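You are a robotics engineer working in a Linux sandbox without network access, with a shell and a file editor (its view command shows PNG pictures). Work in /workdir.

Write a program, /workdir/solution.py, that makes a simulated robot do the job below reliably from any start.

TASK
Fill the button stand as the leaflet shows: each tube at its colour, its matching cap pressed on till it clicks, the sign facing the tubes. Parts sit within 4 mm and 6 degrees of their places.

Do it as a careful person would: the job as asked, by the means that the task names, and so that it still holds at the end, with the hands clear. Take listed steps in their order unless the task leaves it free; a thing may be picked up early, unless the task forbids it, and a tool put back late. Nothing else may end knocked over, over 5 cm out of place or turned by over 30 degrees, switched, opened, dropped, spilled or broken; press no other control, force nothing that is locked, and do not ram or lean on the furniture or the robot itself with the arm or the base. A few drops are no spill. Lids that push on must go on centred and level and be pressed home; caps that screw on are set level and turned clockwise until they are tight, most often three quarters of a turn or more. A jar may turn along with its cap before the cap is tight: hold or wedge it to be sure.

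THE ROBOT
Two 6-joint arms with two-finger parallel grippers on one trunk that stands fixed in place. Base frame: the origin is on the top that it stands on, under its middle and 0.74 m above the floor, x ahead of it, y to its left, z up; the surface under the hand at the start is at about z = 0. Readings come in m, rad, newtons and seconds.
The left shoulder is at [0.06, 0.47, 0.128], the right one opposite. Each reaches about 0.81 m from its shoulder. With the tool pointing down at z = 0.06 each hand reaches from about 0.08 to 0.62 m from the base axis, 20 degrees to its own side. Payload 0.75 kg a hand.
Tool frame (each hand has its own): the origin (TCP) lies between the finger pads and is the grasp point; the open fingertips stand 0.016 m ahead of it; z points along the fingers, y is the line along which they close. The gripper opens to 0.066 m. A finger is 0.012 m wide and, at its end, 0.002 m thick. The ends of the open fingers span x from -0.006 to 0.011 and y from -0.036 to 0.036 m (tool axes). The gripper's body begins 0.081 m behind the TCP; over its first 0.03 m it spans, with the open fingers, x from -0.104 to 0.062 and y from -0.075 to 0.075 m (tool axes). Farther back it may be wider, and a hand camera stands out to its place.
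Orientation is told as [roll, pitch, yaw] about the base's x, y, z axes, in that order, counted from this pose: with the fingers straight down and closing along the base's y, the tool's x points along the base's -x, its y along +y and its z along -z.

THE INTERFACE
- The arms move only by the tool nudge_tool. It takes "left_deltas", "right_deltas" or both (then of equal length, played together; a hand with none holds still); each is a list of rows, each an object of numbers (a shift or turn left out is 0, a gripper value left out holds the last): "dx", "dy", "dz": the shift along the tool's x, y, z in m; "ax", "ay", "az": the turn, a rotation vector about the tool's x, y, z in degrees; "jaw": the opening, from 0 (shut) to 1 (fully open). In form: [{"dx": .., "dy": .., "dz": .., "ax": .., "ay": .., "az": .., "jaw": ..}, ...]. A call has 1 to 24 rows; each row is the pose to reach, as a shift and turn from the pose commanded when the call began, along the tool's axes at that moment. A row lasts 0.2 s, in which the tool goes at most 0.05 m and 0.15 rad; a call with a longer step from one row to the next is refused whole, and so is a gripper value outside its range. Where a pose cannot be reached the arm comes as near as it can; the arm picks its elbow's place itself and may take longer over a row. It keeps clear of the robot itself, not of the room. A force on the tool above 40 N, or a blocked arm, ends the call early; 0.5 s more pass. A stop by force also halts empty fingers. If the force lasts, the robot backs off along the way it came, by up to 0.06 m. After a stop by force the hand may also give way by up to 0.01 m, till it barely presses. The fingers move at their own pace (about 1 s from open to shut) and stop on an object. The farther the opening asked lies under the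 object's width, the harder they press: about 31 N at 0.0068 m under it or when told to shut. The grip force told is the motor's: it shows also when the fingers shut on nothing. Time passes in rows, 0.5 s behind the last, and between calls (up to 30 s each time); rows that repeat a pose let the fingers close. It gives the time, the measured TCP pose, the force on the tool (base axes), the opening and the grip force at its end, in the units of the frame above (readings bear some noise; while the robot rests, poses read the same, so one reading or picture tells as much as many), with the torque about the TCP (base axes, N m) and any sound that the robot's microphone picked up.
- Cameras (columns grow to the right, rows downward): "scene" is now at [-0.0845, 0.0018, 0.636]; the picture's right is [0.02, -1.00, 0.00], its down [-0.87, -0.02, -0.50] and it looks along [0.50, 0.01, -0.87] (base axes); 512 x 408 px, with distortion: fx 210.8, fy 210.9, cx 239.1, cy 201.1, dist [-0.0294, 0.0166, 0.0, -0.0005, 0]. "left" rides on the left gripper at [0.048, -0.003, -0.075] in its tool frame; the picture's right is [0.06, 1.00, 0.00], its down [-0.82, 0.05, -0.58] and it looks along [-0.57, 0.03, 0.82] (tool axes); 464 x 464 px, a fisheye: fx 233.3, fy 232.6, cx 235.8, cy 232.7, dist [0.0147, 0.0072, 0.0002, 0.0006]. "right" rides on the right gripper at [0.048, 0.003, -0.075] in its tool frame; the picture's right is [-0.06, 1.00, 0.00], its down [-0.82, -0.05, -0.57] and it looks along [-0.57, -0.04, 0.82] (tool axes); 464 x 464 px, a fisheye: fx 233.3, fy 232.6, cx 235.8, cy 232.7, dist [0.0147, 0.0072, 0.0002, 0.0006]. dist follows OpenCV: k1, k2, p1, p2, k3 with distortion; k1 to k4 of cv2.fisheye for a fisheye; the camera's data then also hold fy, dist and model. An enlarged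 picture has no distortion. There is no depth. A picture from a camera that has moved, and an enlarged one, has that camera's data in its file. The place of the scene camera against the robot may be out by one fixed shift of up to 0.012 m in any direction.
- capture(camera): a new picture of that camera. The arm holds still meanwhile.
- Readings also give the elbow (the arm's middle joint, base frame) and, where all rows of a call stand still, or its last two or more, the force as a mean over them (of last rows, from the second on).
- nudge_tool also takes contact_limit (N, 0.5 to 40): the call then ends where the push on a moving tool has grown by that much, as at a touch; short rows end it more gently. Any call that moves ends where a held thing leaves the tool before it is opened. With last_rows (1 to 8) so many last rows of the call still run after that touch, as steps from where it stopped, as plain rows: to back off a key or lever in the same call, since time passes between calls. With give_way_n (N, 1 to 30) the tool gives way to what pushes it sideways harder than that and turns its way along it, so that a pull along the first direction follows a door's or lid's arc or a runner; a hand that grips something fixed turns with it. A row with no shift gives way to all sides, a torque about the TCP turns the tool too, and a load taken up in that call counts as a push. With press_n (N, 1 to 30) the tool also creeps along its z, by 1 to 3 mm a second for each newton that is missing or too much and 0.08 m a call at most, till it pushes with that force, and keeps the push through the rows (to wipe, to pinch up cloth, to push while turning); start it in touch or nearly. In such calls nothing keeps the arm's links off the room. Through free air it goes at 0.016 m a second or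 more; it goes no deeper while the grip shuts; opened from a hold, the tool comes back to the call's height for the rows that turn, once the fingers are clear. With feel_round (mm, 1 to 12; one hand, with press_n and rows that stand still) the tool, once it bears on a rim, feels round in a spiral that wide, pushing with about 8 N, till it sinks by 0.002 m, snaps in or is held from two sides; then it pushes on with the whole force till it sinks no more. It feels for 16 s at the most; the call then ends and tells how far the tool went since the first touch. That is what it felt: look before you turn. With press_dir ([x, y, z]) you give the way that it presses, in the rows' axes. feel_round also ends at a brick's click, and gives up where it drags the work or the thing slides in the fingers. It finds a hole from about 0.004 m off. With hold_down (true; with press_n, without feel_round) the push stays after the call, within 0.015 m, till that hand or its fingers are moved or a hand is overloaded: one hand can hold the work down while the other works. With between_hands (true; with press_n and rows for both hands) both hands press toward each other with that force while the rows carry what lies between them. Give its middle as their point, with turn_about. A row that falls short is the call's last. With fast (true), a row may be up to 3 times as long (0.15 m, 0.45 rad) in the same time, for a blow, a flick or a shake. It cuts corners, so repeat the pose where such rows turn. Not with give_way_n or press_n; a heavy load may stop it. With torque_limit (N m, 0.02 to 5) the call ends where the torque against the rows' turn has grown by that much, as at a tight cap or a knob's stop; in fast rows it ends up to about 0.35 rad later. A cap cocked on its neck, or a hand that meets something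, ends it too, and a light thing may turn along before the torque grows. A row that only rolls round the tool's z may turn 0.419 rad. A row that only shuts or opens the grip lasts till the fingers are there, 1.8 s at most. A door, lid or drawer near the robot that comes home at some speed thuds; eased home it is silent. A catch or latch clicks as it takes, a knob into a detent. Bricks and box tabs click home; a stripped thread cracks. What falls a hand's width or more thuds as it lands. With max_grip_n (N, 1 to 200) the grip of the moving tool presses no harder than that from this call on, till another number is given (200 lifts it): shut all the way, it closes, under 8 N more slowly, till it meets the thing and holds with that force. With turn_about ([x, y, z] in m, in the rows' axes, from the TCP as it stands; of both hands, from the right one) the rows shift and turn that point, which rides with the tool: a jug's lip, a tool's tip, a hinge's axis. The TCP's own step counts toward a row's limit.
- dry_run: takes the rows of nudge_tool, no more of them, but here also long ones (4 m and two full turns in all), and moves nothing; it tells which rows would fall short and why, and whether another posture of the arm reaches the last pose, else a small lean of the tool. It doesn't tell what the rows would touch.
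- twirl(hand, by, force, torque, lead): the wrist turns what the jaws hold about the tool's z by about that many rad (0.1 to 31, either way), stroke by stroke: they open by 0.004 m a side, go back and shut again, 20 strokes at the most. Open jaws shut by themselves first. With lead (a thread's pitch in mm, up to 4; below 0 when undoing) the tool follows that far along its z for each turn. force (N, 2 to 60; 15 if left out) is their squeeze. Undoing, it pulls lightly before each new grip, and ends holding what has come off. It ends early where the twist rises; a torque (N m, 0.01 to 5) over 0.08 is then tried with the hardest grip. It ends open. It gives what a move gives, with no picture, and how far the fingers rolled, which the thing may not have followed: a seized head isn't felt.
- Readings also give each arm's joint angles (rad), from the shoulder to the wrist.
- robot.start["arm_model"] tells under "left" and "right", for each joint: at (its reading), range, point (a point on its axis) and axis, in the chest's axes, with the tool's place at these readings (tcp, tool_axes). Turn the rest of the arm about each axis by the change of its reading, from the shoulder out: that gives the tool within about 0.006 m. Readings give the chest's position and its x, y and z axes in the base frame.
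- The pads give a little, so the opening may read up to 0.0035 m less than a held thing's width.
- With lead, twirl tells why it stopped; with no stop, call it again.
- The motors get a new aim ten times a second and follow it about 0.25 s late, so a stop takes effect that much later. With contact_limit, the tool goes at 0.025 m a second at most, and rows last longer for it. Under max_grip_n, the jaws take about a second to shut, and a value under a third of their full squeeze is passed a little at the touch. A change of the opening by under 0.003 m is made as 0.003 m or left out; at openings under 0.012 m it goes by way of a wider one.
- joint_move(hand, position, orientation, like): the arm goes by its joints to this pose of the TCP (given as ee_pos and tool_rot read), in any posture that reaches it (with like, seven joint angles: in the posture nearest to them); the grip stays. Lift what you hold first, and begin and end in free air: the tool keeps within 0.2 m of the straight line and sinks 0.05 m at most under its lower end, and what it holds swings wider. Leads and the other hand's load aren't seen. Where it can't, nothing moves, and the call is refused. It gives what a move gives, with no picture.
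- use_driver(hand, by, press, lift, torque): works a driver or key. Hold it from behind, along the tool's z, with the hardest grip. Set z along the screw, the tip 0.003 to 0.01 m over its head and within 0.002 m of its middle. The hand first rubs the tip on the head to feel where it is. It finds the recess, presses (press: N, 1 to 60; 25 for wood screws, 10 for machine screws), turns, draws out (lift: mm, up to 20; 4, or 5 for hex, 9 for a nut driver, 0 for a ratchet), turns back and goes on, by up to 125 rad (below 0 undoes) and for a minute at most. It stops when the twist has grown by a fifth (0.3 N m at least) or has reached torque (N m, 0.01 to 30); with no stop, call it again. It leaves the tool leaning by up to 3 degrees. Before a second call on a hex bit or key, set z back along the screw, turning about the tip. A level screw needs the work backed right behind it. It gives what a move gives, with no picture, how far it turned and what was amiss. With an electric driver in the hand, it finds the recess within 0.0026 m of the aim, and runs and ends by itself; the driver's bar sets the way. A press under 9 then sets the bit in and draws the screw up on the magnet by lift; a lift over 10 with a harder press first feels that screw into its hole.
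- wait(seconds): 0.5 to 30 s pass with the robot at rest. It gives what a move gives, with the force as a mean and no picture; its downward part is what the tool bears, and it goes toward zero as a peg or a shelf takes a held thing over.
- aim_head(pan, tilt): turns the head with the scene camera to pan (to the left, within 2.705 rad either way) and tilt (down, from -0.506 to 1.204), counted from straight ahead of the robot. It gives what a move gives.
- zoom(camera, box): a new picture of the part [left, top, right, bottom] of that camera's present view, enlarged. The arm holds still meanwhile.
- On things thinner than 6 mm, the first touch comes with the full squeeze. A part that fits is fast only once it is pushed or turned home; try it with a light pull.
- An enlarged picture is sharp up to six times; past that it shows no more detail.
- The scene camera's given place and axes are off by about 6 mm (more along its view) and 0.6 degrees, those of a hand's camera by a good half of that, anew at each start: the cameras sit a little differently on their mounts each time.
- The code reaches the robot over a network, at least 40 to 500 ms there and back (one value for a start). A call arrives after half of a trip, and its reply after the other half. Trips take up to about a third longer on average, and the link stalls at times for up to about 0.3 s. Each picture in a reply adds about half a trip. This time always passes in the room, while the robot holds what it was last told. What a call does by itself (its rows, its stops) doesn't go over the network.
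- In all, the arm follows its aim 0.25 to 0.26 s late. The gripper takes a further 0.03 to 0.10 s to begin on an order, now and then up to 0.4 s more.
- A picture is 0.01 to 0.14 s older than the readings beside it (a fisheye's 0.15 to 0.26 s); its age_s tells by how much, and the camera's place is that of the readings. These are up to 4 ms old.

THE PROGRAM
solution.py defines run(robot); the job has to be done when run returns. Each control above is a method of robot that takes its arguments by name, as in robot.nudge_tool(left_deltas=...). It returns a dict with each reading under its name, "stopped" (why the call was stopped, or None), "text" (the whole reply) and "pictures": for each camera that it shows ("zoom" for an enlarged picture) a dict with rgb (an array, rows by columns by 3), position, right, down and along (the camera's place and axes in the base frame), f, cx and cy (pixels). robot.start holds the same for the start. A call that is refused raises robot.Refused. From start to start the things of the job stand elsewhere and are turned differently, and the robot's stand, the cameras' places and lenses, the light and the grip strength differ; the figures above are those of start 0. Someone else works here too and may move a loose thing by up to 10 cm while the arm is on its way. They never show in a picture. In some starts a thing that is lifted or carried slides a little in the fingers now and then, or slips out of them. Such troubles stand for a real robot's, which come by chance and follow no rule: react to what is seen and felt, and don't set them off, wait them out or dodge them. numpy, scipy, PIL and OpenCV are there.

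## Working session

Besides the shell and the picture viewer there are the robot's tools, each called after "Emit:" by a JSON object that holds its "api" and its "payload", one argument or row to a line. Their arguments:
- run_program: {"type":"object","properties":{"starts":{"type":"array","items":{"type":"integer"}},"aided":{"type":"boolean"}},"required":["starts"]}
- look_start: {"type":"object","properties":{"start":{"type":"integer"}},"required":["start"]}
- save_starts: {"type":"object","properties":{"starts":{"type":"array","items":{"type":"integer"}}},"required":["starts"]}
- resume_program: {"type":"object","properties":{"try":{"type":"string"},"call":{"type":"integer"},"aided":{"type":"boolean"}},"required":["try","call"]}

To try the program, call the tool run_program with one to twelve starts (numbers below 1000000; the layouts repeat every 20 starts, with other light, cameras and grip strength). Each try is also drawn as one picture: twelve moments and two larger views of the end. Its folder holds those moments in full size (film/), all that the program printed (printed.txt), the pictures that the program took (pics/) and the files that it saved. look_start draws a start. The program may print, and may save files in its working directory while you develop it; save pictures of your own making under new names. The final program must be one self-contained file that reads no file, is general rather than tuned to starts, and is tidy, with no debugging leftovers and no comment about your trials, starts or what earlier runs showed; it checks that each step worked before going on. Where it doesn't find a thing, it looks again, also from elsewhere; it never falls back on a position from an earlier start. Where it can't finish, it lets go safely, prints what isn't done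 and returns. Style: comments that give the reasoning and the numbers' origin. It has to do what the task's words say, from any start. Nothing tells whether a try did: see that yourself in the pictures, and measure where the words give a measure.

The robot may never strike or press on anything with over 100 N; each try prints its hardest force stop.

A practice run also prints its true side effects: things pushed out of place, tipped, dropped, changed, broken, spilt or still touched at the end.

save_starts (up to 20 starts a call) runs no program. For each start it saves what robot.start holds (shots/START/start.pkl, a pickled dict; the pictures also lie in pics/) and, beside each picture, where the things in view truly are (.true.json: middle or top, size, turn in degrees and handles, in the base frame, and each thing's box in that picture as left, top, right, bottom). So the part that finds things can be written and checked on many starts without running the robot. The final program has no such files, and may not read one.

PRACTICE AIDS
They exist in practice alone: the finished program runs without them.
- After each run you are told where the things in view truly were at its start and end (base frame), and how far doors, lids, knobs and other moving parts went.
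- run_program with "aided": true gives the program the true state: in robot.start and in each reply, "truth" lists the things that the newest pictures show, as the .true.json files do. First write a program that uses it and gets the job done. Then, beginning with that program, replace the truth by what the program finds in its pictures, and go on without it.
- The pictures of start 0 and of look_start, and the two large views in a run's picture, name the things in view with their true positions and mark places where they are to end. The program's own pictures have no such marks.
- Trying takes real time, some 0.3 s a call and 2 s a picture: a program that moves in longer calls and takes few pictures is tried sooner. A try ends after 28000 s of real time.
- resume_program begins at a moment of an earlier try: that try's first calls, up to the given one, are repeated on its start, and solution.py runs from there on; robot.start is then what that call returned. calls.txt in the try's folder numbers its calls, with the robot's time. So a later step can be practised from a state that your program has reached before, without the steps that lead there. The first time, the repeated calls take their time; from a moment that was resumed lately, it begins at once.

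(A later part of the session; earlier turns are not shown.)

```bash
cd /workdir && cat src/p3_things.py
```

```text
# ---------------------------------------------------------------- the things (all sizes measured in the pictures)

DOWN = np.diag([-1.0, 1.0, -1.0])
PAD = 0.004 * X  # the middle of a fingertip lies this far off the TCP


def attitude(heading, tilt):
    """Tool axes with the fingers down, leaning out by tilt toward heading, and closing across that heading."""
    return turn(Z, heading) @ turn(Y, -tilt) @ DOWN


def pinch(point, heading, tilt, depth):
    """A thing's pose in the tool frame when its point lies between the pads, that far behind the fingertips."""
    return inv(pose(point, attitude(heading, tilt)) @ pose((depth - 0.016) * Z - PAD))


def box_skin(low, high, spacing):
    axes = [np.linspace(a, b, int(np.ceil((b - a) / spacing)) + 1) for a, b in zip(low, high)]
    points = np.stack(np.meshgrid(*axes), -1).reshape(-1, 3)
    return points[np.any(np.isclose(points, low) | np.isclose(points, high), axis=1)]


class Solid:
    """A box, or a cylinder about z, that stands on the origin of T and reaches by half along x and y."""

    def __init__(self, T, half, height, is_round=False):
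        self.T, self.is_round = T @ pose(height / 2 * Z), is_round
        self.half = np.r_[half, height / 2]

    def distance(self, points):
        q = np.abs(apply(inv(self.T), points))
        if self.is_round:
            q[..., 0], q[..., 1] = np.hypot(q[..., 0], q[..., 1]), 0
        q -= self.half
        return length(np.maximum(q, 0)) + np.minimum(q.max(-1), 0)


class Thing:
    """T is its pose in the base frame. merit(pic, T) tells roughly how well a picture shows it at the poses T
    of the camera's frame, and edges(eye) what an exact fit goes by."""

    T = None
    pivot = np.zeros(3)
    least_hits = 40

    def align(self, pictures, T, cov, pivot=None, other_starts=()):
        """The pose near T, uncertain by cov about the pivot, at which the pictures show it; None if they don't."""
        P = pose(self.pivot if pivot is None else pivot)
        views = [(pic, self.edges, lambda x, before=inv(pic.T) @ T @ P: before @ twist(x) @ inv(P)) for pic in pictures]
        fit = best_fit(views, cov, lambda x: sum(self.merit(pic, place(x)) for pic, _, place in views), 0.55, other_starts)
        if fit.hits < self.least_hits or not all(self.shows(pic, place(fit.x)) for pic, _, place in views):
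            return None
        return T @ P @ twist(fit.x) @ inv(P)

    def shows(self, pic, T):
        return True


class Stand(Thing):
    """Its frame lies in the middle of its top, x along the row of holes, y toward the slot."""

    name, least_hits = "stand", 50
    HALF, HEIGHT = np.array([0.125, 0.055]), 0.040
    HOLES, HOLE_RADIUS, HOLE_DEPTH = np.array([[x, -0.012, 0] for x in (-0.087, -0.029, 0.029, 0.087)]), 0.018, 0.026
    MARKS, MARK_HALF = HOLES * X - 0.043 * Y, (0.017 * X, 0.007 * Y)
    SLOT, SLOT_HALF = 0.0385 * Y, (0.0708 * X, 0.0032 * Y)
    SURROUND = box_skin([-0.14, -0.07, 0], [0.14, 0.07, 0], 1)

    def __init__(self):
        self.colours = None  # of the marks, along x
        self.filled = {}  # for each colour that has its tube: how high the top button stands over the hole

    def hole(self, colour):
        return self.HOLES[self.colours.index(colour)]

    def in_sight(self, points, eye):
        """Which points of the top aren't hidden from the eye by the tubes."""
        way, free = eye - points, np.ones(len(points), bool)
        for colour, height in self.filled.items():
            to_hole = (self.hole(colour) - points)[:, :2]
            along = np.clip(np.sum(to_hole * way[:, :2], 1) / np.sum(way[:, :2] ** 2, 1), 0, height / max(eye[2], height))
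            free &= length(along[:, None] * way[:, :2] - to_hole) > Cap.RADIUS + 0.001
        return free

    def solids(self):
        return [Solid(raised(self.T, -self.HEIGHT), self.HALF, self.HEIGHT)]

    def edges(self, eye):
        edges, wood = Edges(), label_set(WOOD, SHADE)
        for hole, mark, colour in zip(self.HOLES, self.MARKS, self.colours):
            edges.arc(hole, self.HOLE_RADIUS, radial(around(32)), -LUMA, label_set(HOLLOW, SHADE, WOOD), wood)
            edges.rectangle(mark, *self.MARK_HALF, 0.003, TINT[colour] - TINT[WOOD], label_set(colour), wood)
        edges.rectangle(self.SLOT, *self.SLOT_HALF, 0.004, -LUMA, label_set(HOLLOW, SHADE, BLACK), wood)
        a, b = self.HALF[0] * X, self.HALF[1] * Y
        for out, along in ((a, b), (-a, b), (b, a), (-b, a)):
            if (eye - out) @ unit(out) < -0.005:  # the far edges stand against the table, the near ones against a dim side
                edges.line(out - along, out + along, unit(out), 0.005, X - Z, wood, label_set(GREY))
            elif (eye - out) @ unit(out) > 0.1 * eye[2]:
                edges.line(out - along, out + along, unit(out), 0.005, LUMA, wood, label_set(WOOD, SHADE, HOLLOW))
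        edges.keep(self.in_sight(edges.arrays()[0], eye))
        return edges

    def merit(self, pic, T):
        cross = np.array([[0, 0, 0], X, -X, Y, -Y])
        wood = [[x, y, 0] for x in np.linspace(-0.116, 0.116, 9) for y in (0.018, 0.05)]
        wood += [[x, y, 0] for x in np.linspace(-0.116, 0.116, 5) for y in (-0.012, -0.046)]
        beyond = [[x, y, 0] for x in np.linspace(-0.11, 0.11, 5) for y in (-0.066, 0.066)]
        beyond += [[x, y, 0] for x in (-0.137, 0.137) for y in (-0.04, 0, 0.04)]
        merit = pic.score(T, wood, {WOOD: 1, SHADE: 0.2, GREY: -1.5}) + pic.score(T, beyond, {WOOD: -0.7})
        merit += pic.score(T, self.SLOT + np.linspace(-0.06, 0.06, 5)[:, None] * X, {HOLLOW: 0.5, SHADE: 0.5, GREY: -0.5})
        for hole, mark, colour in zip(self.HOLES, self.MARKS, self.colours or [None] * 4):
            gains = dict.fromkeys(range(4) if colour is None else [colour], 2)
            if colour in self.filled:
                merit += pic.score(T, hole + self.filled[colour] * Z + 0.009 * cross, gains)
                merit += pic.score(T, mark + cross * [0.012, 0.004, 0], {colour: 1})
            else:
                merit += pic.score(T, hole + 0.011 * cross, {HOLLOW: 1, SHADE: 1, WOOD: -0.3, GREY: -0.5})
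                merit += pic.score(T, mark + cross * [0.012, 0.004, 0], {**gains, GREY: -0.5})
        return merit


class Leaflet(Thing):
    """Only an obstacle: a white board that leans back. Its frame lies in the middle of its foot, y to the back."""

    name, least_merit = "leaflet", 18
    HALF, SLANT = 0.21, pose(axes=turn(X, np.radians(-28)))

    def solids(self):
        return [Solid(self.T @ self.SLANT @ pose(0.03 * Y), (self.HALF, 0.03), 0.30),
                Solid(self.T @ pose(0.13 * Y), (self.HALF, 0.065), 0.12)]

    def merit(self, pic, T):
        def border(by):
            return ([[x, 0, -by] for x in np.linspace(-0.2, 0.2, 24)]
                    + [[side * (self.HALF + by), 0, z] for side in (-1, 1) for z in np.linspace(0.01, 0.28, 14)])

        return sum(pic.whiter(T @ self.SLANT, border(-by), border(2 * by)) for by in (0.005, 0.012)) / 2


class Part(Thing):
    """A thing to be put in. WIDTH lies between the fingers, which open by GAPE more to take it. The hand looks
    at it from RISE above the grip. It goes SEAT deep into its place, which is first seen from ENTRY above."""

    done = False

    @property
    def least_opening(self):
        return min(0.7 * self.WIDTH, self.WIDTH - 0.0035)


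class RoundPart(Part):
    """A tube or a cap. Its frame lies in the middle of its underside, and a coloured button shows on top."""

    BUTTON, GAPE, TURN_DOUBT = 0.0125, 0.022, 0
    clicked = True  # a tube needs no click
    turns = pose(axes=turn(Z, around(24)))

    def __init__(self, colour):
        self.colour, self.name = colour, f"{COLOURS[colour]} {type(self).__name__.lower()}"
        self.pivot = self.TOP * Z

    def solids(self):
        return [Solid(self.T, (self.RADIUS, self.RADIUS), self.HEIGHT, True)]

    def skin(self):
        return np.concatenate([self.RADIUS * radial(around(10)) + z * Z for z in np.arange(0, self.HEIGHT, 0.018)])

    def grips(self):
        """Poses in the tool frame, and their costs: a tilted hand reaches farther, but sees the top less well."""
        tilts = np.radians([4, 11, 18, 24, 29])
        return np.array([pinch(self.GRIP * Z, 0, tilt, self.DEPTH) for tilt in tilts]), 6 * (tilts - 0.15) ** 2

    def ring(self, pic, T, radius, gains):
        return pic.score(T, self.TOP * Z + radius * radial(around(12)), gains)

    def button_merit(self, pic, T):
        return sum(self.ring(pic, T, radius, {self.colour: gain})
                   for radius, gain in ((0.006, 0.5), (0.0105, 0.5), (0.015, -0.4), (0.02, -0.2)))

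    def white_ring(self, pic, T):
        out = radial(around(12))
        return pic.whiter(T, 0.016 * out + (self.TOP - 0.003) * Z, 0.026 * out + (self.TOP - 0.003) * Z)

    def shows(self, pic, T):
        """In the hand's shadow a green button is as dark as the sign's board."""
        return self.ring(pic, T, 0.008, {self.colour: 1, BOARD: self.colour == GREEN}) >= 4


class Tube(RoundPart):
    RADIUS, BORE, HEIGHT, TOP = 0.016, 0.015, 0.090, 0.0855
    WIDTH, GRIP, DEPTH, RISE, SEAT, ENTRY = 0.032, 0.070, 0.014, 0.052, Stand.HOLE_DEPTH, 0.108
    least_merit = 8

    def edges(self, eye):
        edges, out, colour = Edges(), radial(around(48)), label_set(self.colour)
        edges.cylinder(eye, self.RADIUS, 0, self.HEIGHT, OUTLINE, ~label_set(HOLLOW, BLACK))
        # The rim is paler than what shows through the mouth, most of all in the channel that the colour lacks.
        edges.arc(self.HEIGHT * Z, self.BORE, out, -np.eye(3)[TINT[self.colour].argmin()])
        # The top button may lie a millimetre off the axis, so only a few points of its far edge count.
        far = out[::3][out[::3] @ unit(eye * [1, 1, 0]) < -0.2]
        edges.arc(self.TOP * Z, self.BUTTON, far, TINT[self.colour] - 1, colour, ~colour)
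        return edges

    def merit(self, pic, T):
        """The stack of buttons makes the clear tube busy with edges, against plain table or wood."""
        edges = Edges()
        edges.cylinder(inv(T[0])[:3, 3], self.RADIUS, 0, self.HEIGHT, OUTLINE)
        points, _, outward = edges.arrays()[:3]
        merit = self.button_merit(pic, T)
        for offset, gain in ((-0.004, 0.1), (-0.0005, 0.2), (0.0015, -0.2), (0.004, -0.1)):
            merit += gain * pic.look_up(pic.busy, pic.pixels(apply(T, points + offset * outward)), 0.3).sum(-1)
        return merit

    def far_merit(self, pic, T):
        """From afar a tube is a button without a white ring, with a dull stack under it."""
        return (self.button_merit(pic, T) - 0.5 * self.white_ring(pic, T)
                + pic.score(T, np.linspace(0.03, 0.06, 4)[:, None] * Z, {WOOD: -0.5}))


class Cap(RoundPart):
    RADIUS, BODY, HEIGHT, TOP = 0.019, 0.016, 0.0194, 0.0194
    WIDTH, GRIP, DEPTH, RISE, SEAT, ENTRY = 0.038, 0.0105, 0.007, 0.04, 0.014, 0.065
    least_hits, least_merit, clicked = 25, 13, False

    def edges(self, eye):
        edges, colour = Edges(), label_set(self.colour)
        edges.cylinder(eye, self.BUTTON, self.BODY, self.TOP, TINT[self.colour] - 1.3, colour, ~colour)
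        edges.cylinder(eye, self.RADIUS, 0, self.BODY, OUTLINE)
        return edges

    def merit(self, pic, T):
        return self.button_merit(pic, T)

    def far_merit(self, pic, T):
        return self.button_merit(pic, T) + 0.5 * self.white_ring(pic, T)


class Sign(Part):
    """A dark green board with wooden edges. Its frame lies in the middle of its lower edge; the print faces -y."""

    name, least_merit = "sign", 20
    HALF, HEIGHT, IN_HOLDER = 0.070, 0.160, 0.005
    WIDTH, GRIP, GAPE, RISE, SEAT, ENTRY, TURN_DOUBT = 0.004, 0.142, 0.03, 0.045, 0.026, 0.05, 2
    SURROUND = box_skin([-0.085, -0.015, -0.02], [0.085, 0.015, 0.175], 1)
    turns, pivot = pose()[None], 0.1 * Z

    def solids(self):
        return [Solid(self.T, (self.HALF, self.WIDTH / 2), self.HEIGHT)]

    def skin(self):
        return box_skin([-self.HALF, -0.002, 0], [self.HALF, 0.002, self.HEIGHT], 0.018)

    def grips(self):
        """Poses in the tool frame, and their costs. The hand takes the top edge, best near the middle, where the
        board's weight doesn't twist it in the pads. It may lean along the board to reach farther."""
        grips, costs = [], []
        for heading in (0, np.pi):
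            for tilt in np.radians(np.arange(-10, 71, 10)):
                for x in np.linspace(-0.056, 0.056, 9):
                    held = pinch(x * radial(heading) + self.GRIP * Z, heading, tilt, 0.009)
                    gap = Solid(held, (self.HALF, 0.08), self.HEIGHT).distance(BODY).min()
                    if gap > 0.012:
                        grips.append(held)
                        costs.append(300 * x**2 + 0.3 * tilt**2 + strain(gap, 0.025))
        return np.array(grips), np.array(costs)

    def far_merit(self, pic, T):
        """Its face's colour along its lower half and up its sides, clear of the lettering, and not round it."""
        xs, zs = np.linspace(-0.064, 0.064, 7), np.linspace(0.034, 0.153, 7)
        board = [[x, 0, z] for x in xs for z in zs if z < 0.08 or z > 0.15 or abs(x) > 0.06]
        beyond = [[x, 0, z] for x in (-0.077, 0.077) for z in zs] + [[x, 0, z] for x in xs for z in (0.168, -0.008)]
        front, back = (pic.score(T, board, gains) - pic.score(T, beyond, gains)
                       for gains in ({BOARD: 1}, {SHADE: 1, HOLLOW: 1, WOOD: 0.6}))
        return np.where(inv(T)[..., 1, 3] < 0, front, back)

    def edges(self, eye):
        """The outline of its wooden sides that are toward the eye, and of its green face if that is."""
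        edges, wood, middle = Edges(), label_set(WOOD, SHADE, HOLLOW), self.HEIGHT / 2 * Z
        a, b, thick = self.HALF * X, self.HEIGHT / 2 * Z, self.WIDTH / 2 * Y
        facing = np.sign(eye[1]) if abs(eye[1]) > 0.012 else 0
        if facing < 0:
            edges.rectangle(middle - thick, a, b, 0.004, -LUMA, label_set(BOARD), ~label_set(BOARD, BLACK))
        for out, along in ((a, b), (-a, b), (b, a), (-b, a)):
            ends, shown = middle + out + np.array([-along, along]), (eye - middle - out) @ out > 0
            step = TINT[WOOD] - 0.75 if out is b and shown else 0.6 * TINT[WOOD] - 1  # the top is well lit, the rest dim
            if not shown:
                if facing > 0:
                    edges.line(*(ends + thick), unit(out), 0.004, step, wood)
                continue
            for side in {-1, 1} - {facing}:
                edges.line(*(ends + side * thick), side * Y, 0.003, step, wood)
            for end, way in zip(ends, (-along, along)):
                if (eye - end) @ way < 0:
                    edges.line(end - thick, end + thick, unit(way), 0.0008, OUTLINE, wood)
                elif out is b:
                    edges.line(end - thick, end + thick, unit(way), 0.0008, LUMA, wood, wood)
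        return edges

    def merit(self, pic, T):
        """Seen edge on, it is a wooden strip, whose top is better lit than its end."""
        near = np.sign(inv(T[0])[0, 3]) * X
        corner, wood = self.HALF * near + self.HEIGHT * Z, {WOOD: 1, SHADE: 1, HOLLOW: 1}
        steps = np.linspace(0.002, 0.138, 18)[:, None]
        strip = np.concatenate([corner - steps * near, corner - 1.14 * steps * Z])
        merit = pic.score(T, strip, wood) - 0.25 * sum(pic.score(T, strip + y * Y, wood) for y in (-0.008, -0.004, 0.004, 0.008))
        steps = np.array([[0.001], [0.002], [0.004], [0.007], [0.011]])
        return merit + pic.paler(T, corner - steps * near, corner - steps * Z) + self.far_merit(pic, T)
```

```bash
cd /workdir && cat src/p4_arm.py src/p5_plan.py
```

```text
# ---------------------------------------------------------------- the arms

# Link lengths, the upper arm's offset angle and the joints' ranges, from robot.start["arm_model"]. The wrist is
# kept bent one way only, clear of the straight pose in which its two roll joints line up.
UPPER, FORE, HAND, BEND = 0.306, 0.300, 0.1997, 0.1974
LOWEST = np.array([-2.9, -1.7, 0.1, -2.9, 0.15, -2.95])
HIGHEST = np.array([2.9, 1.17, 3.0, 2.9, 2.12, 2.95])
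REACH = 0.594  # from shoulder to wrist, a little short of the straight arm
FLANGE = turn(Y, np.pi / 2)
OPEN = 0.066


class Setback(Exception):
    """A step didn't work; the job looks at the table again and goes on from what it finds."""


def forward(shoulder, q):
    """The tool's pose at the joint angles q, and each joint's place and axis."""
    R = turn(Z, q[0])
    elbow = shoulder + UPPER * R @ turn(Y, q[1] + BEND) @ Z
    joints = [(shoulder, Z), (shoulder, R @ Y), (elbow, R @ Y)]
    R = R @ turn(Y, q[1] + q[2] - np.pi / 2)
    wrist = elbow + FORE * R @ X
    for axis, angle in zip((X, Y, X), q[3:]):
        joints.append((wrist, R @ axis))
        R = R @ turn(axis, angle)
    return pose(wrist + HAND * R @ X, R @ FLANGE), joints


def wrist_of(T):
    return T[..., :3, 3] - HAND * T[..., :3, 2]


def backward(shoulder, T):
    """The joint angles for the tool's pose, with the elbow up."""
    w = wrist_of(T) - shoulder
    d = np.clip(length(w), 0.05, UPPER + FORE - 1e-5)
    rise = np.arctan2(w[..., 2], length(w[..., :2]))
    lift = np.pi / 2 - rise - np.arccos((UPPER**2 + d * d - FORE**2) / (2 * UPPER * d)) - BEND
    slope = np.arccos((FORE**2 + d * d - UPPER**2) / (2 * FORE * d)) - rise
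    M = turn(Y, -slope) @ turn(Z, -bearing(w)) @ T[..., :3, :3] @ FLANGE.T
    return np.stack([bearing(w), lift, slope + np.pi / 2 - lift, np.arctan2(M[..., 1, 0], -M[..., 2, 0]),
                     np.arccos(np.clip(M[..., 0, 0], -1, 1)), np.arctan2(M[..., 0, 1], M[..., 0, 2])], -1)


def finger_edges(eye=None):
    """The outline of the fully open fingertips as the hand's camera sees it, in the tool frame."""
    edges, looks = Edges(), (-LUMA, label_set(BLACK), ~label_set(BLACK, BOARD))
    for side in (-1, 1):
        near, far = np.array([0.0093, 0.0336 * side, 0.016]), np.array([-0.0011, 0.0336 * side, 0.016])
        edges.line(near, far, Z, 0.001, *looks)
        edges.line(far, far + [-0.0043, 0, -0.025], -X, 0.001, *looks)
        edges.line(near, near + [0.0043, 0.0135 * side, -0.025], X, 0.001, *looks)
    return edges


class Link:
    """The robot's controls, and the newest readings of any reply."""

    def __init__(self, robot):
        self.robot, self.state, self.clicks = robot, dict(robot.start), 0

    def call(self, name, **arguments):
        try:
            reply = getattr(self.robot, name)(**arguments)
        except self.robot.Refused as why:
            raise Setback(f"{name} was refused: {why}") from None
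        self.state.update(reply)
        self.clicks += "snap" in reply["text"]
        return reply

    def capture(self, camera):
        return Picture(self.call("capture", camera=camera)["pictures"][camera])

    def zoom(self, camera, whole, points):
        """An enlarged picture of that part of the picture whole in which the points lie."""
        uv = np.clip(whole.project(points), 0, whole.size - 1)
        centre, half = (uv.max(0) + uv.min(0)) / 2, np.maximum(np.ptp(uv, axis=0) / 2, whole.size / 12)
        box = np.r_[np.maximum(centre - half, 0), np.minimum(centre + half, whole.size - 1)]
        pic = Picture(self.call("zoom", camera=camera, box=box.astype(int).tolist())["pictures"]["zoom"], whole.white)
        pic.T = whole.T
        return pic


class Arm:
    """One arm, with a running estimate of where its hand truly is.

    The readings are out by millimetres and degrees. A Kalman filter explains that by six joint offsets, a shift of
    the whole arm against the scene camera's frame, and a small rest that holds only near where it was seen.
    """

    LOCAL = doubts([1.5] * 3, [0.4] * 3)

    def __init__(self, link, name):
        self.link, self.name = link, name
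        start = link.robot.start
        self.shoulder = np.add(start["chest position"], start["arm_model"][name]["point"][1])
        self.bias = np.zeros(14)
        self.cov = np.diag(np.r_[np.array([0.015] * 3 + [0.04] * 3 + [0.008] * 2) ** 2, np.diag(self.LOCAL)])
        self.mount = inv(self.reading) @ Picture(start["pictures"][name]).T
        self.calibrated = False
        self.load = self.held = None  # the thing in the fingers, and its pose in the tool frame

    def value(self, key):
        return np.array(self.link.state[f"{self.name}_{key}"])

    @property
    def reading(self):
        return pose(self.value("ee_pos"), Rotation.from_euler("xyz", self.value("tool_rot")).as_matrix() @ DOWN)

    @property
    def tool(self):
        return self.true(self.reading)

    def true(self, reading):
        q = backward(self.shoulder, reading)
        bend = inv(forward(self.shoulder, q)[0]) @ forward(self.shoulder, q + self.bias[:6])[0]
        return pose([*self.bias[6:8], 0]) @ reading @ bend @ twist(self.bias[8:])

    def to_read(self, T):
        """The reading at which the hand is truly at T."""
        reading = T
        for _ in range(3):
            reading = reading @ inv(self.true(reading)) @ T
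        return reading

    def slack(self, T):
        """How far within its reach the arm has the poses T, in metres; 0.1 rad of a joint counts as 0.01 m."""
        q = backward(self.shoulder, T)
        return np.minimum(REACH - length(wrist_of(T) - self.shoulder), 0.1 * np.minimum(q - LOWEST, HIGHEST - q).min(-1))

    # ------------------------------------------------ seeing

    def look(self):
        pic = self.link.capture(self.name)
        pic.T = self.tool @ self.mount
        return pic

    def find_fingers(self, pic):
        """Corrects the camera's place on the hand by where it sees the open fingertips."""
        points, _, outward = finger_edges().arrays()[:3]

        def place(x):
            return inv(self.mount) @ twist(x)

        def merit(x):
            return sum(pic.score(place(x), points + 0.002 * side * outward, {BLACK: -0.3 * side}) for side in (-1, 1))

        cov = doubts([3] * 3, [0.3] * 3)
        fit = Fit([(pic, finger_edges, place)], cov, search(merit, cov), (4, 3, 2))
        if fit.share > 0.7:
            self.mount = inv(twist(fit.x)) @ self.mount
            pic.T = self.tool @ self.mount
        return fit.share > 0.7

    def find_itself(self, pic, stand, needed=True):
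        """Corrects the estimate of the hand's pose by where its camera sees the stand."""
        T, joints = forward(self.shoulder, backward(self.shoulder, self.reading) + self.bias[:6])
        R, seen = T[:3, :3], inv(self.tool) @ stand.T
        by_joint = np.array([np.r_[np.cross(axis, T[:3, 3] - point) @ R, axis @ R] for point, axis in joints]).T
        H = np.hstack([by_joint, np.vstack([R.T[:, :2], np.zeros((3, 2))]), np.eye(6)])

        def place(x):
            return inv(twist(x) @ self.mount) @ seen

        for leeway in (0, 3):  # the second time, allowing that the stand has been nudged
            cov = self.cov.copy()
            cov[8:, 8:] += leeway**2 * self.LOCAL
            doubt = H @ cov @ H.T
            fit = best_fit([(pic, stand.edges, place)], doubt, lambda x: stand.merit(pic, place(x)), 0.7)
            if fit.hits >= stand.least_hits and fit.share > 0.3:
                gain = cov @ H.T @ inv(doubt)
                self.bias, self.cov = self.bias + gain @ fit.x, cov - gain @ (doubt - fit.cov) @ gain.T
                pic.T = self.tool @ self.mount
                return True
        if needed:
            raise Setback(f"the {self.name} hand doesn't see the stand where it was")
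        return False

    def square_load(self):
        """The jaws centre what they close on, and turn it into the plane of the pads."""
        grip = self.load.GRIP * Z
        axes = self.held[:3, :3]
        fixed = 1 if isinstance(self.load, Sign) else 2  # the sign's normal, or a round part's axis
        axis = axes[:, fixed]
        goal = unit(axis * ([0, 1, 0] if fixed == 1 else [1, 0, 1]))
        self.held = pose(apply(self.held, grip) * [1, 0, 1], turn(np.cross(axis, goal), 1.0) @ axes) @ pose(-grip)

    # ------------------------------------------------ moving

    def send(self, readings, jaw=None, **options):
        """Runs rows through the readings. They count from where the hand stands, not from its last command,
        so every move also makes good what the soft joints fell short by before."""
        first = base = self.reading
        for k in range(0, len(readings), 24):
            rows = []
            for T in readings[k:k + 24]:
                v = untwist(inv(base) @ T) * np.repeat([1, 180 / np.pi], 3)
                rows.append(dict(zip(("dx", "dy", "dz", "ax", "ay", "az"), v.tolist())))
                if jaw is not None:
                    rows[-1]["jaw"] = float(np.clip(jaw / OPEN, 0, 1))
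            reply, base = self.link.call("nudge_tool", **{f"{self.name}_deltas": rows}, **options), T
            if reply["stopped"]:
                break
        way = untwist(inv(first) @ self.reading)
        keep = np.exp(-(length(way[:3]) + 0.2 * length(way[3:])) / 0.15)
        fade = np.r_[np.ones(8), np.full(6, keep)]
        self.bias, self.cov = self.bias * fade, self.cov * np.outer(fade, fade)
        self.cov[8:, 8:] += (1 - keep**2) * self.LOCAL
        if self.load is not None and self.value("opening") < self.load.least_opening:
            lost, self.load = self.load, None
            raise Setback(f"the {lost.name} left the fingers")
        if reply["stopped"] and "contact_limit" not in options:
            raise Setback(f"the {self.name} arm was stopped: {reply['stopped']}")
        return reply

    def move(self, *poses, step=0.025, **options):
        """Goes through the true poses on straight lines, by at most step (m) a row, easing in and out."""
        knots = [self.reading] + [self.to_read(T) for T in poses]
        ways = [untwist(inv(A) @ B) for A, B in zip(knots, knots[1:])]
        marks = np.cumsum([0] + [max(length(w[:3]) / step, length(w[3:]) / min(0.12, 6 * step), 1e-6) for w in ways])
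        n = int(np.ceil(marks[-1])) + (2 if marks[-1] > 2 else 0)
        pace = np.minimum(1, (0.5 + np.minimum(np.arange(n), np.arange(n)[::-1])) / 1.5)
        readings = []
        for s in np.cumsum(pace) / pace.sum() * marks[-1]:
            k = min(np.searchsorted(marks, s), len(ways)) - 1
            readings.append(knots[k] @ twist(ways[k] * (s - marks[k]) / (marks[k + 1] - marks[k])))
        return self.send(readings, **options)

    def jaws(self, width):
        return self.send([self.reading], width)

    def rise(self, height):
        """Goes straight up. The joints' friction turns round on the way, so a first move may fall well short."""
        goal = raised(self.tool, height)
        for _ in range(3):
            self.move(goal, step=0.008)
            if (goal - self.tool)[2, 3] < 0.004:
                break

    def settle(self, T, point, tolerance):
        """Brings the point of the tool frame to where the pose T has it, within the tolerance seen from above.

        Friction leaves each joint short on the side it came from. So the hand always ends by the same small loop,
        from above and from one side; the lag is then the same each time, and the next loop makes it good.
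        """
        side = np.cross(Z, unit((T[:3, 3] - self.shoulder) * [1, 1, 0]))
        for _ in range(4):
            self.move(pose(0.012 * Z + 0.008 * side) @ T, raised(T, 0.010), T, step=0.005)
            if length((apply(self.tool, point) - apply(T, point))[:2]) < tolerance:
                break

    def lower(self, depth, force, step=0.003, short=np.inf):
        """Goes straight down by depth, or till it bears on something with that force.

        Joint friction can also end such a move, so it goes on for as long as the hand still sinks. It also goes on
        where it has fallen short by more than short.
        """
        goal = self.tool[2, 3] - depth
        for _ in range(5):
            before = self.tool
            reply = self.move(raised(before, goal - before[2, 3]), step=step, contact_limit=force)
            if before[2, 3] - self.tool[2, 3] < 0.0015 or not (reply["stopped"] or self.tool[2, 3] - goal > short):
                break

# ---------------------------------------------------------------- choosing grips and ways

TABLE = Solid(pose(-0.1 * Z), (2, 2), 0.1)
MAST = [Solid(pose(), (0.055, 0.055), 0.04, True), Solid(pose(-0.01 * X), (0.04, 0.04), 0.7, True)]
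# The gripper's body as the robot's data give it, its camera, and the wrist behind it.
BODY = np.concatenate([box_skin([-0.104, -0.075, -0.111], [0.062, 0.075, -0.081], 0.03),
                       box_skin([0.035, -0.02, -0.09], [0.064, 0.02, -0.062], 0.02),
                       box_skin([-0.06, -0.05, -0.23], [0.045, 0.05, -0.14], 0.05)])


def finger_skin(opening):
    """Points on the fingers: wedges that grow by 0.54 mm in thickness and 0.34 mm in width per mm from the tip."""
    return np.array([[PAD[0] + x * (0.006 + 0.17 * back), side * (opening / 2 + y * min(0.002 + 0.54 * back, 0.042)),
                      0.016 - back]
                     for back in (0, 0.01, 0.02, 0.032, 0.045, 0.06, 0.078)
                     for x in (-1, 0, 1) for y in (0, 1) for side in (-1, 1)])


def hand_skin(opening):
    return np.concatenate([finger_skin(opening), BODY])


def hand_solids(T):
    """The fingers, the gripper's body and the wrist of a hand at the tool pose T."""
    return [Solid(T @ pose([x, 0, z]), half, height) for x, z, half, height in (
        (0.004, -0.02, (0.012, 0.035), 0.036), (0.004, -0.081, (0.019, 0.06), 0.061), (0.05, -0.09, (0.015, 0.02), 0.028),
        (-0.021, -0.111, (0.083, 0.075), 0.03), (-0.008, -0.26, (0.053, 0.05), 0.15))]


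def clearance(T, skin, solids):
    """The least distance from the points of the skin, in each of the frames T, to the solids (0.1 m at most)."""
    points, least = apply(T, skin), np.full(len(T), 0.1)
    size = length(skin).max()
    for solid in solids:
        near = solid.distance(T[:, :3, 3]) < size + 0.05
        if near.any():
            least[near] = np.minimum(least[near], solid.distance(points[near]).min(-1))
    return least


def strain(margin, ample):
    """A cost that is zero for an ample margin, one for none, and infinite below that."""
    return np.where(margin < 0, np.inf, np.maximum(0, 1 - margin / ample) ** 2)


def stance_costs(arm, tools, rise, opening, solids, give):
    """How ill the arm can stand at each of the tool poses, and rise straight up from there by that much."""
    costs = strain(np.minimum(arm.slack(tools), arm.slack(raised(tools, rise))) + give, 0.05)
    able = np.isfinite(costs)
    if able.any():
        skin, T = hand_skin(opening), tools[able]
        gap = np.min([clearance(raised(T, h), skin, solids) for h in (0, rise / 2, rise)], 0)
        roll = backward(arm.shoulder, T)[:, [3, 5]]
        costs[able] += 2 * strain(gap - 0.003 + give, 0.015) + 0.03 * np.sum(roll**2, 1)
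    return costs


def best_stances(arm, thing, T, grips, rise, opening, solids, give=0):
    """For each grip, the cost and the tool pose of the best turn in which the arm has the thing at T."""
    tools = T @ thing.turns @ inv(grips)[:, None]
    costs = stance_costs(arm, tools.reshape(-1, 4, 4), rise, opening, solids, give).reshape(tools.shape[:2])
    return costs.min(1), tools[np.arange(len(grips)), costs.argmin(1)]


def chart(arm, T):
    """A tool pose as the wrist's bearing, distance and height from the shoulder, and the tool's heading and tilt.

    Straight lines in these terms stay within reach, and keep a held thing upright.
    """
    w, heading = wrist_of(T) - arm.shoulder, bearing(T[:3, 1]) - np.pi / 2
    return np.array([bearing(w), length(w[:2]), w[2], wrap(heading - bearing(w)),
                     np.arctan2(T[:3, 2] @ radial(heading), -T[2, 2])])


def unchart(arm, c):
    R = attitude(c[:, 0] + c[:, 3], c[:, 4])
    return pose(arm.shoulder + c[:, 1:2] * radial(c[:, 0]) + c[:, 2:3] * Z + HAND * R[..., 2], R)


def find_way(arm, goal, skin, solids, margin=0.025):
    """Tool poses that lead to the goal: the shortest of many ways over two corners that keeps the margin.

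    Toward its ends, which may lie closer to things than that, the margin tapers off.
    """
    ends, scale = np.array([chart(arm, arm.tool), chart(arm, goal)]), np.array([0.45, 1, 1, 0.1, 0.2])
    rng = np.random.default_rng(0)
    n = 400
    detours = rng.uniform([-0.35, -0.2, 0, -1.2, -0.3], [0.35, 0.08, 0.22, 1.2, 0.1], (n, 2, 5))
    detours *= rng.random((n, 2, 5)) < [0.35, 0.55, 0.9, 0.15, 0.1]
    detours[:n // 8, :, [0, 3, 4]] = detours[0] = 0
    corners = np.concatenate([np.tile(ends[:1], (n, 1, 1)), ends + detours, np.tile(ends[1:], (n, 1, 1))], 1)
    legs = length(np.diff(corners, axis=1) * scale) + 1e-6
    end_tools = unchart(arm, ends)
    end_gaps, end_slack = clearance(end_tools, skin, solids) - 0.003, min(0, arm.slack(end_tools).min() - 0.001)
    best, best_spare = None, -0.012
    for k in np.argsort(legs.sum(1)):
        marks = np.r_[0, np.cumsum(legs[k])]
        s = np.linspace(0, marks[-1], int(marks[-1] / 0.015) + 2)
        tools = unchart(arm, np.stack([np.interp(s, marks, c) for c in corners[k].T], 1))
        if arm.slack(tools).min() < end_slack:
            continue
        need = np.minimum(margin, np.minimum(end_gaps[0] + 0.15 * s, end_gaps[1] + 0.15 * s[::-1]))
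        spare = (clearance(tools, skin, solids) - need).min()
        if spare > best_spare:
            best, best_spare = [*tools[1:-1], goal], spare
        if spare >= 0:
            break
    if best is None:
        raise Setback(f"the {arm.name} arm has no free way")
    return best
```

```bash
cd /workdir && cat src/p6_table.py
```

```text
# ---------------------------------------------------------------- what lies where

WORK_LOW, WORK_HIGH = np.array([-0.05, -0.55]), np.array([0.72, 0.55])  # the part of the table that is searched


def refine(pic, merit, T, cov):
    """The best pose near T by that merit, and its merit."""
    def merits(x):
        return merit(pic, inv(pic.T) @ T @ twist(x))

    x = search(merits, cov, 5, 150)
    return merits(x[None])[0], T @ twist(x)


def best_match(pic, merit, mask, seen_at, frames, cov, allowed=None):
    """Tries a thing in each of the frames at the pixels of the mask, taken to lie seen_at over the table."""
    uv = np.argwhere(mask)[:, ::-1]
    places = pic.on_plane(np.random.default_rng(0).permutation(uv)[:3000], seen_at) * [1, 1, 0]
    places = places[np.all((places[:, :2] > WORK_LOW) & (places[:, :2] < WORK_HIGH), 1)]
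    if allowed is not None:
        places = places[allowed(places)]
    if not len(places):
        return -np.inf, None
    T = (pose(places[:300])[:, None] @ frames).reshape(-1, 4, 4)
    return best_of(refine(pic, merit, T[k], cov) for k in np.argsort(-merit(pic, inv(pic.T) @ T))[:4])


def best_of(finds):
    return max(finds, key=lambda find: find[0])


def upright(T, height):
    return pose([*T[:2, 3], height], turn(Z, bearing(T[:3, 0])))


def turns_at(height, angles):
    return pose(height * Z, turn(Z, angles))


class Table:
    """The things of the job and the obstacles, as the pictures last showed them."""

    def __init__(self, link):
        self.link, self.stand, self.leaflet, self.sign = link, Stand(), Leaflet(), Sign()
        self.tubes, self.caps = [Tube(c) for c in range(4)], [Cap(c) for c in range(4)]
        self.parts = [*self.tubes, *self.caps, self.sign]  # in the leaflet's order
        self.holder, self.correction, self.whole = [], None, None

    def solids(self, *without):
        things = [thing for thing in (self.stand, self.leaflet, *self.parts) if thing not in without]
        return MAST + self.holder + [solid for thing in things if thing.T is not None for solid in thing.solids()]

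    def place(self, part):
        """The pose in which the part is to end."""
        stand = self.stand
        if part is self.sign:
            return stand.T @ pose(stand.SLOT - part.SEAT * Z)
        foot = stand.hole(part.colour) - stand.HOLE_DEPTH * Z
        return stand.T @ pose(foot + (Tube.HEIGHT - Cap.SEAT) * Z if isinstance(part, Cap) else foot)

    def is_near_place(self, part):
        return length((part.T - self.place(part))[:3, 3]) < 0.012

    def survey(self, in_hand):
        """Finds everything with the scene camera. A part that doesn't show is left without a pose."""
        self.whole = whole = self.link.capture("scene")
        self.find_stand(whole)
        foot = (whole.pale[:-3] > 1.1) & (whole.pale[:-3] > whole.pale[3:] + 0.12)
        merit, T = best_match(whole, self.leaflet.merit, foot, 0, turns_at(0, np.radians(np.arange(-130, -45, 3))),
                              doubts([25, 6, 0], [0, 0, 2]), lambda places: np.abs(places[:, 1]) < 0.4)
        if merit > self.leaflet.least_merit:
            self.leaflet.T = T
        pictures = [self.link.zoom("scene", whole, box_skin([0.05, y, 0], [0.58, y + 0.5, 0.05], 1))
                    for y in (-0.04, -0.46)]
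        for part in self.parts:
            if part in in_hand:
                part.T = None
            elif not part.done:
                self.spot(part, pictures)
        sign = self.sign
        if sign.T is not None and not sign.done:
            self.orient_sign(self.link.zoom("scene", whole, apply(sign.T, sign.SURROUND)))

    def find_stand(self, whole):
        """The stand lies level and its size is known, so the first sight of it also corrects the camera's pose."""
        stand, first = self.stand, self.correction is None
        if not first:
            whole.T = self.correction @ whole.T
        cov = doubts([6, 6, 0], [0, 0, 3])
        finds = [best_match(whole, stand.merit, whole.labels == WOOD, stand.HEIGHT, turns_at(stand.HEIGHT, around(48)), cov)]
        _, T = best_of(finds if first else finds + [refine(whole, stand.merit, stand.T, cov)])
        if T is None:
            raise Setback("the stand doesn't show")
        close = self.link.zoom("scene", whole, apply(T, stand.SURROUND))
        if first:
            _, T = refine(close, stand.merit, T, doubts([3, 3, 8], [0, 0, 1.5]))
            marks = close.label_at(close.project(apply(T, stand.MARKS))).tolist()
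            if sorted(marks) != [RED, YELLOW, GREEN, BLUE]:
                raise Setback("the stand's colour marks don't show")
            stand.colours = marks
        seen = stand.align([close], T, doubts([5, 5, 8], [0.6, 0.6, 2]) if first else doubts([4, 4, 0.5], [0, 0, 2]))
        if seen is None:
            raise Setback("the stand doesn't show")
        T = upright(seen, stand.HEIGHT)
        if first:
            self.correction = T @ inv(seen)
            whole.T = self.correction @ whole.T
        else:
            for part in self.parts:
                if part.done:
                    part.T = T @ inv(stand.T) @ part.T
        stand.T = T

    def on_stand(self, places):
        return np.all(np.abs(apply(inv(self.stand.T), places)[..., :2]) < self.stand.HALF + 0.005, -1)

    def under_leaflet(self, places):
        if self.leaflet.T is None:
            return np.zeros(len(places), bool)
        x, y, _ = apply(inv(self.leaflet.T), places).T
        return (np.abs(x) < self.leaflet.HALF + 0.03) & (y > -0.01)

    def on_table(self, places):
        return ~self.on_stand(places) & ~self.under_leaflet(places)

    def spot(self, part, pictures):
        """Seeks a part in the pictures: in its place, on the table or on the stand."""
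        cov = doubts([3, 3, 3], [1, 3, 0]) if part is self.sign else doubts([3, 3, 0], [0, 0, 0])
        merit, T = best_of(refine(pic, part.far_merit, self.place(part), cov) for pic in pictures)
        if merit < part.least_merit or length((T - self.place(part))[:2, 3]) > 0.008:
            if part is self.sign:
                merit, T = best_of(best_match(pic, part.far_merit, np.isin(pic.labels, face), 0.095, turns_at(part.IN_HOLDER, around(36)),
                                              doubts([10, 10, 0], [0, 0, 6]), self.on_table)
                                   for pic in pictures for face in ([BOARD], [SHADE, HOLLOW]))
            else:
                merit, T = best_of(best_match(pic, part.far_merit, pic.labels == part.colour, level + part.TOP, pose(level * Z)[None], cov, allowed)
                                   for pic in pictures for level, allowed in ((0, self.on_table), (self.stand.HEIGHT, self.on_stand)))
        part.T = T if merit >= part.least_merit else None

    def orient_sign(self, pic):
        sign = self.sign
        seen = sign.align([pic], sign.T, doubts([6, 10, 3], [1, 0.5, 4]))
        if self.is_near_place(sign):
            sign.T = sign.T if seen is None else seen
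        else:
            sign.T = upright(sign.T if seen is None else seen, sign.IN_HOLDER)
            self.holder = [Solid(upright(sign.T, 0), (0.08, 0.03), 0.03)]
```

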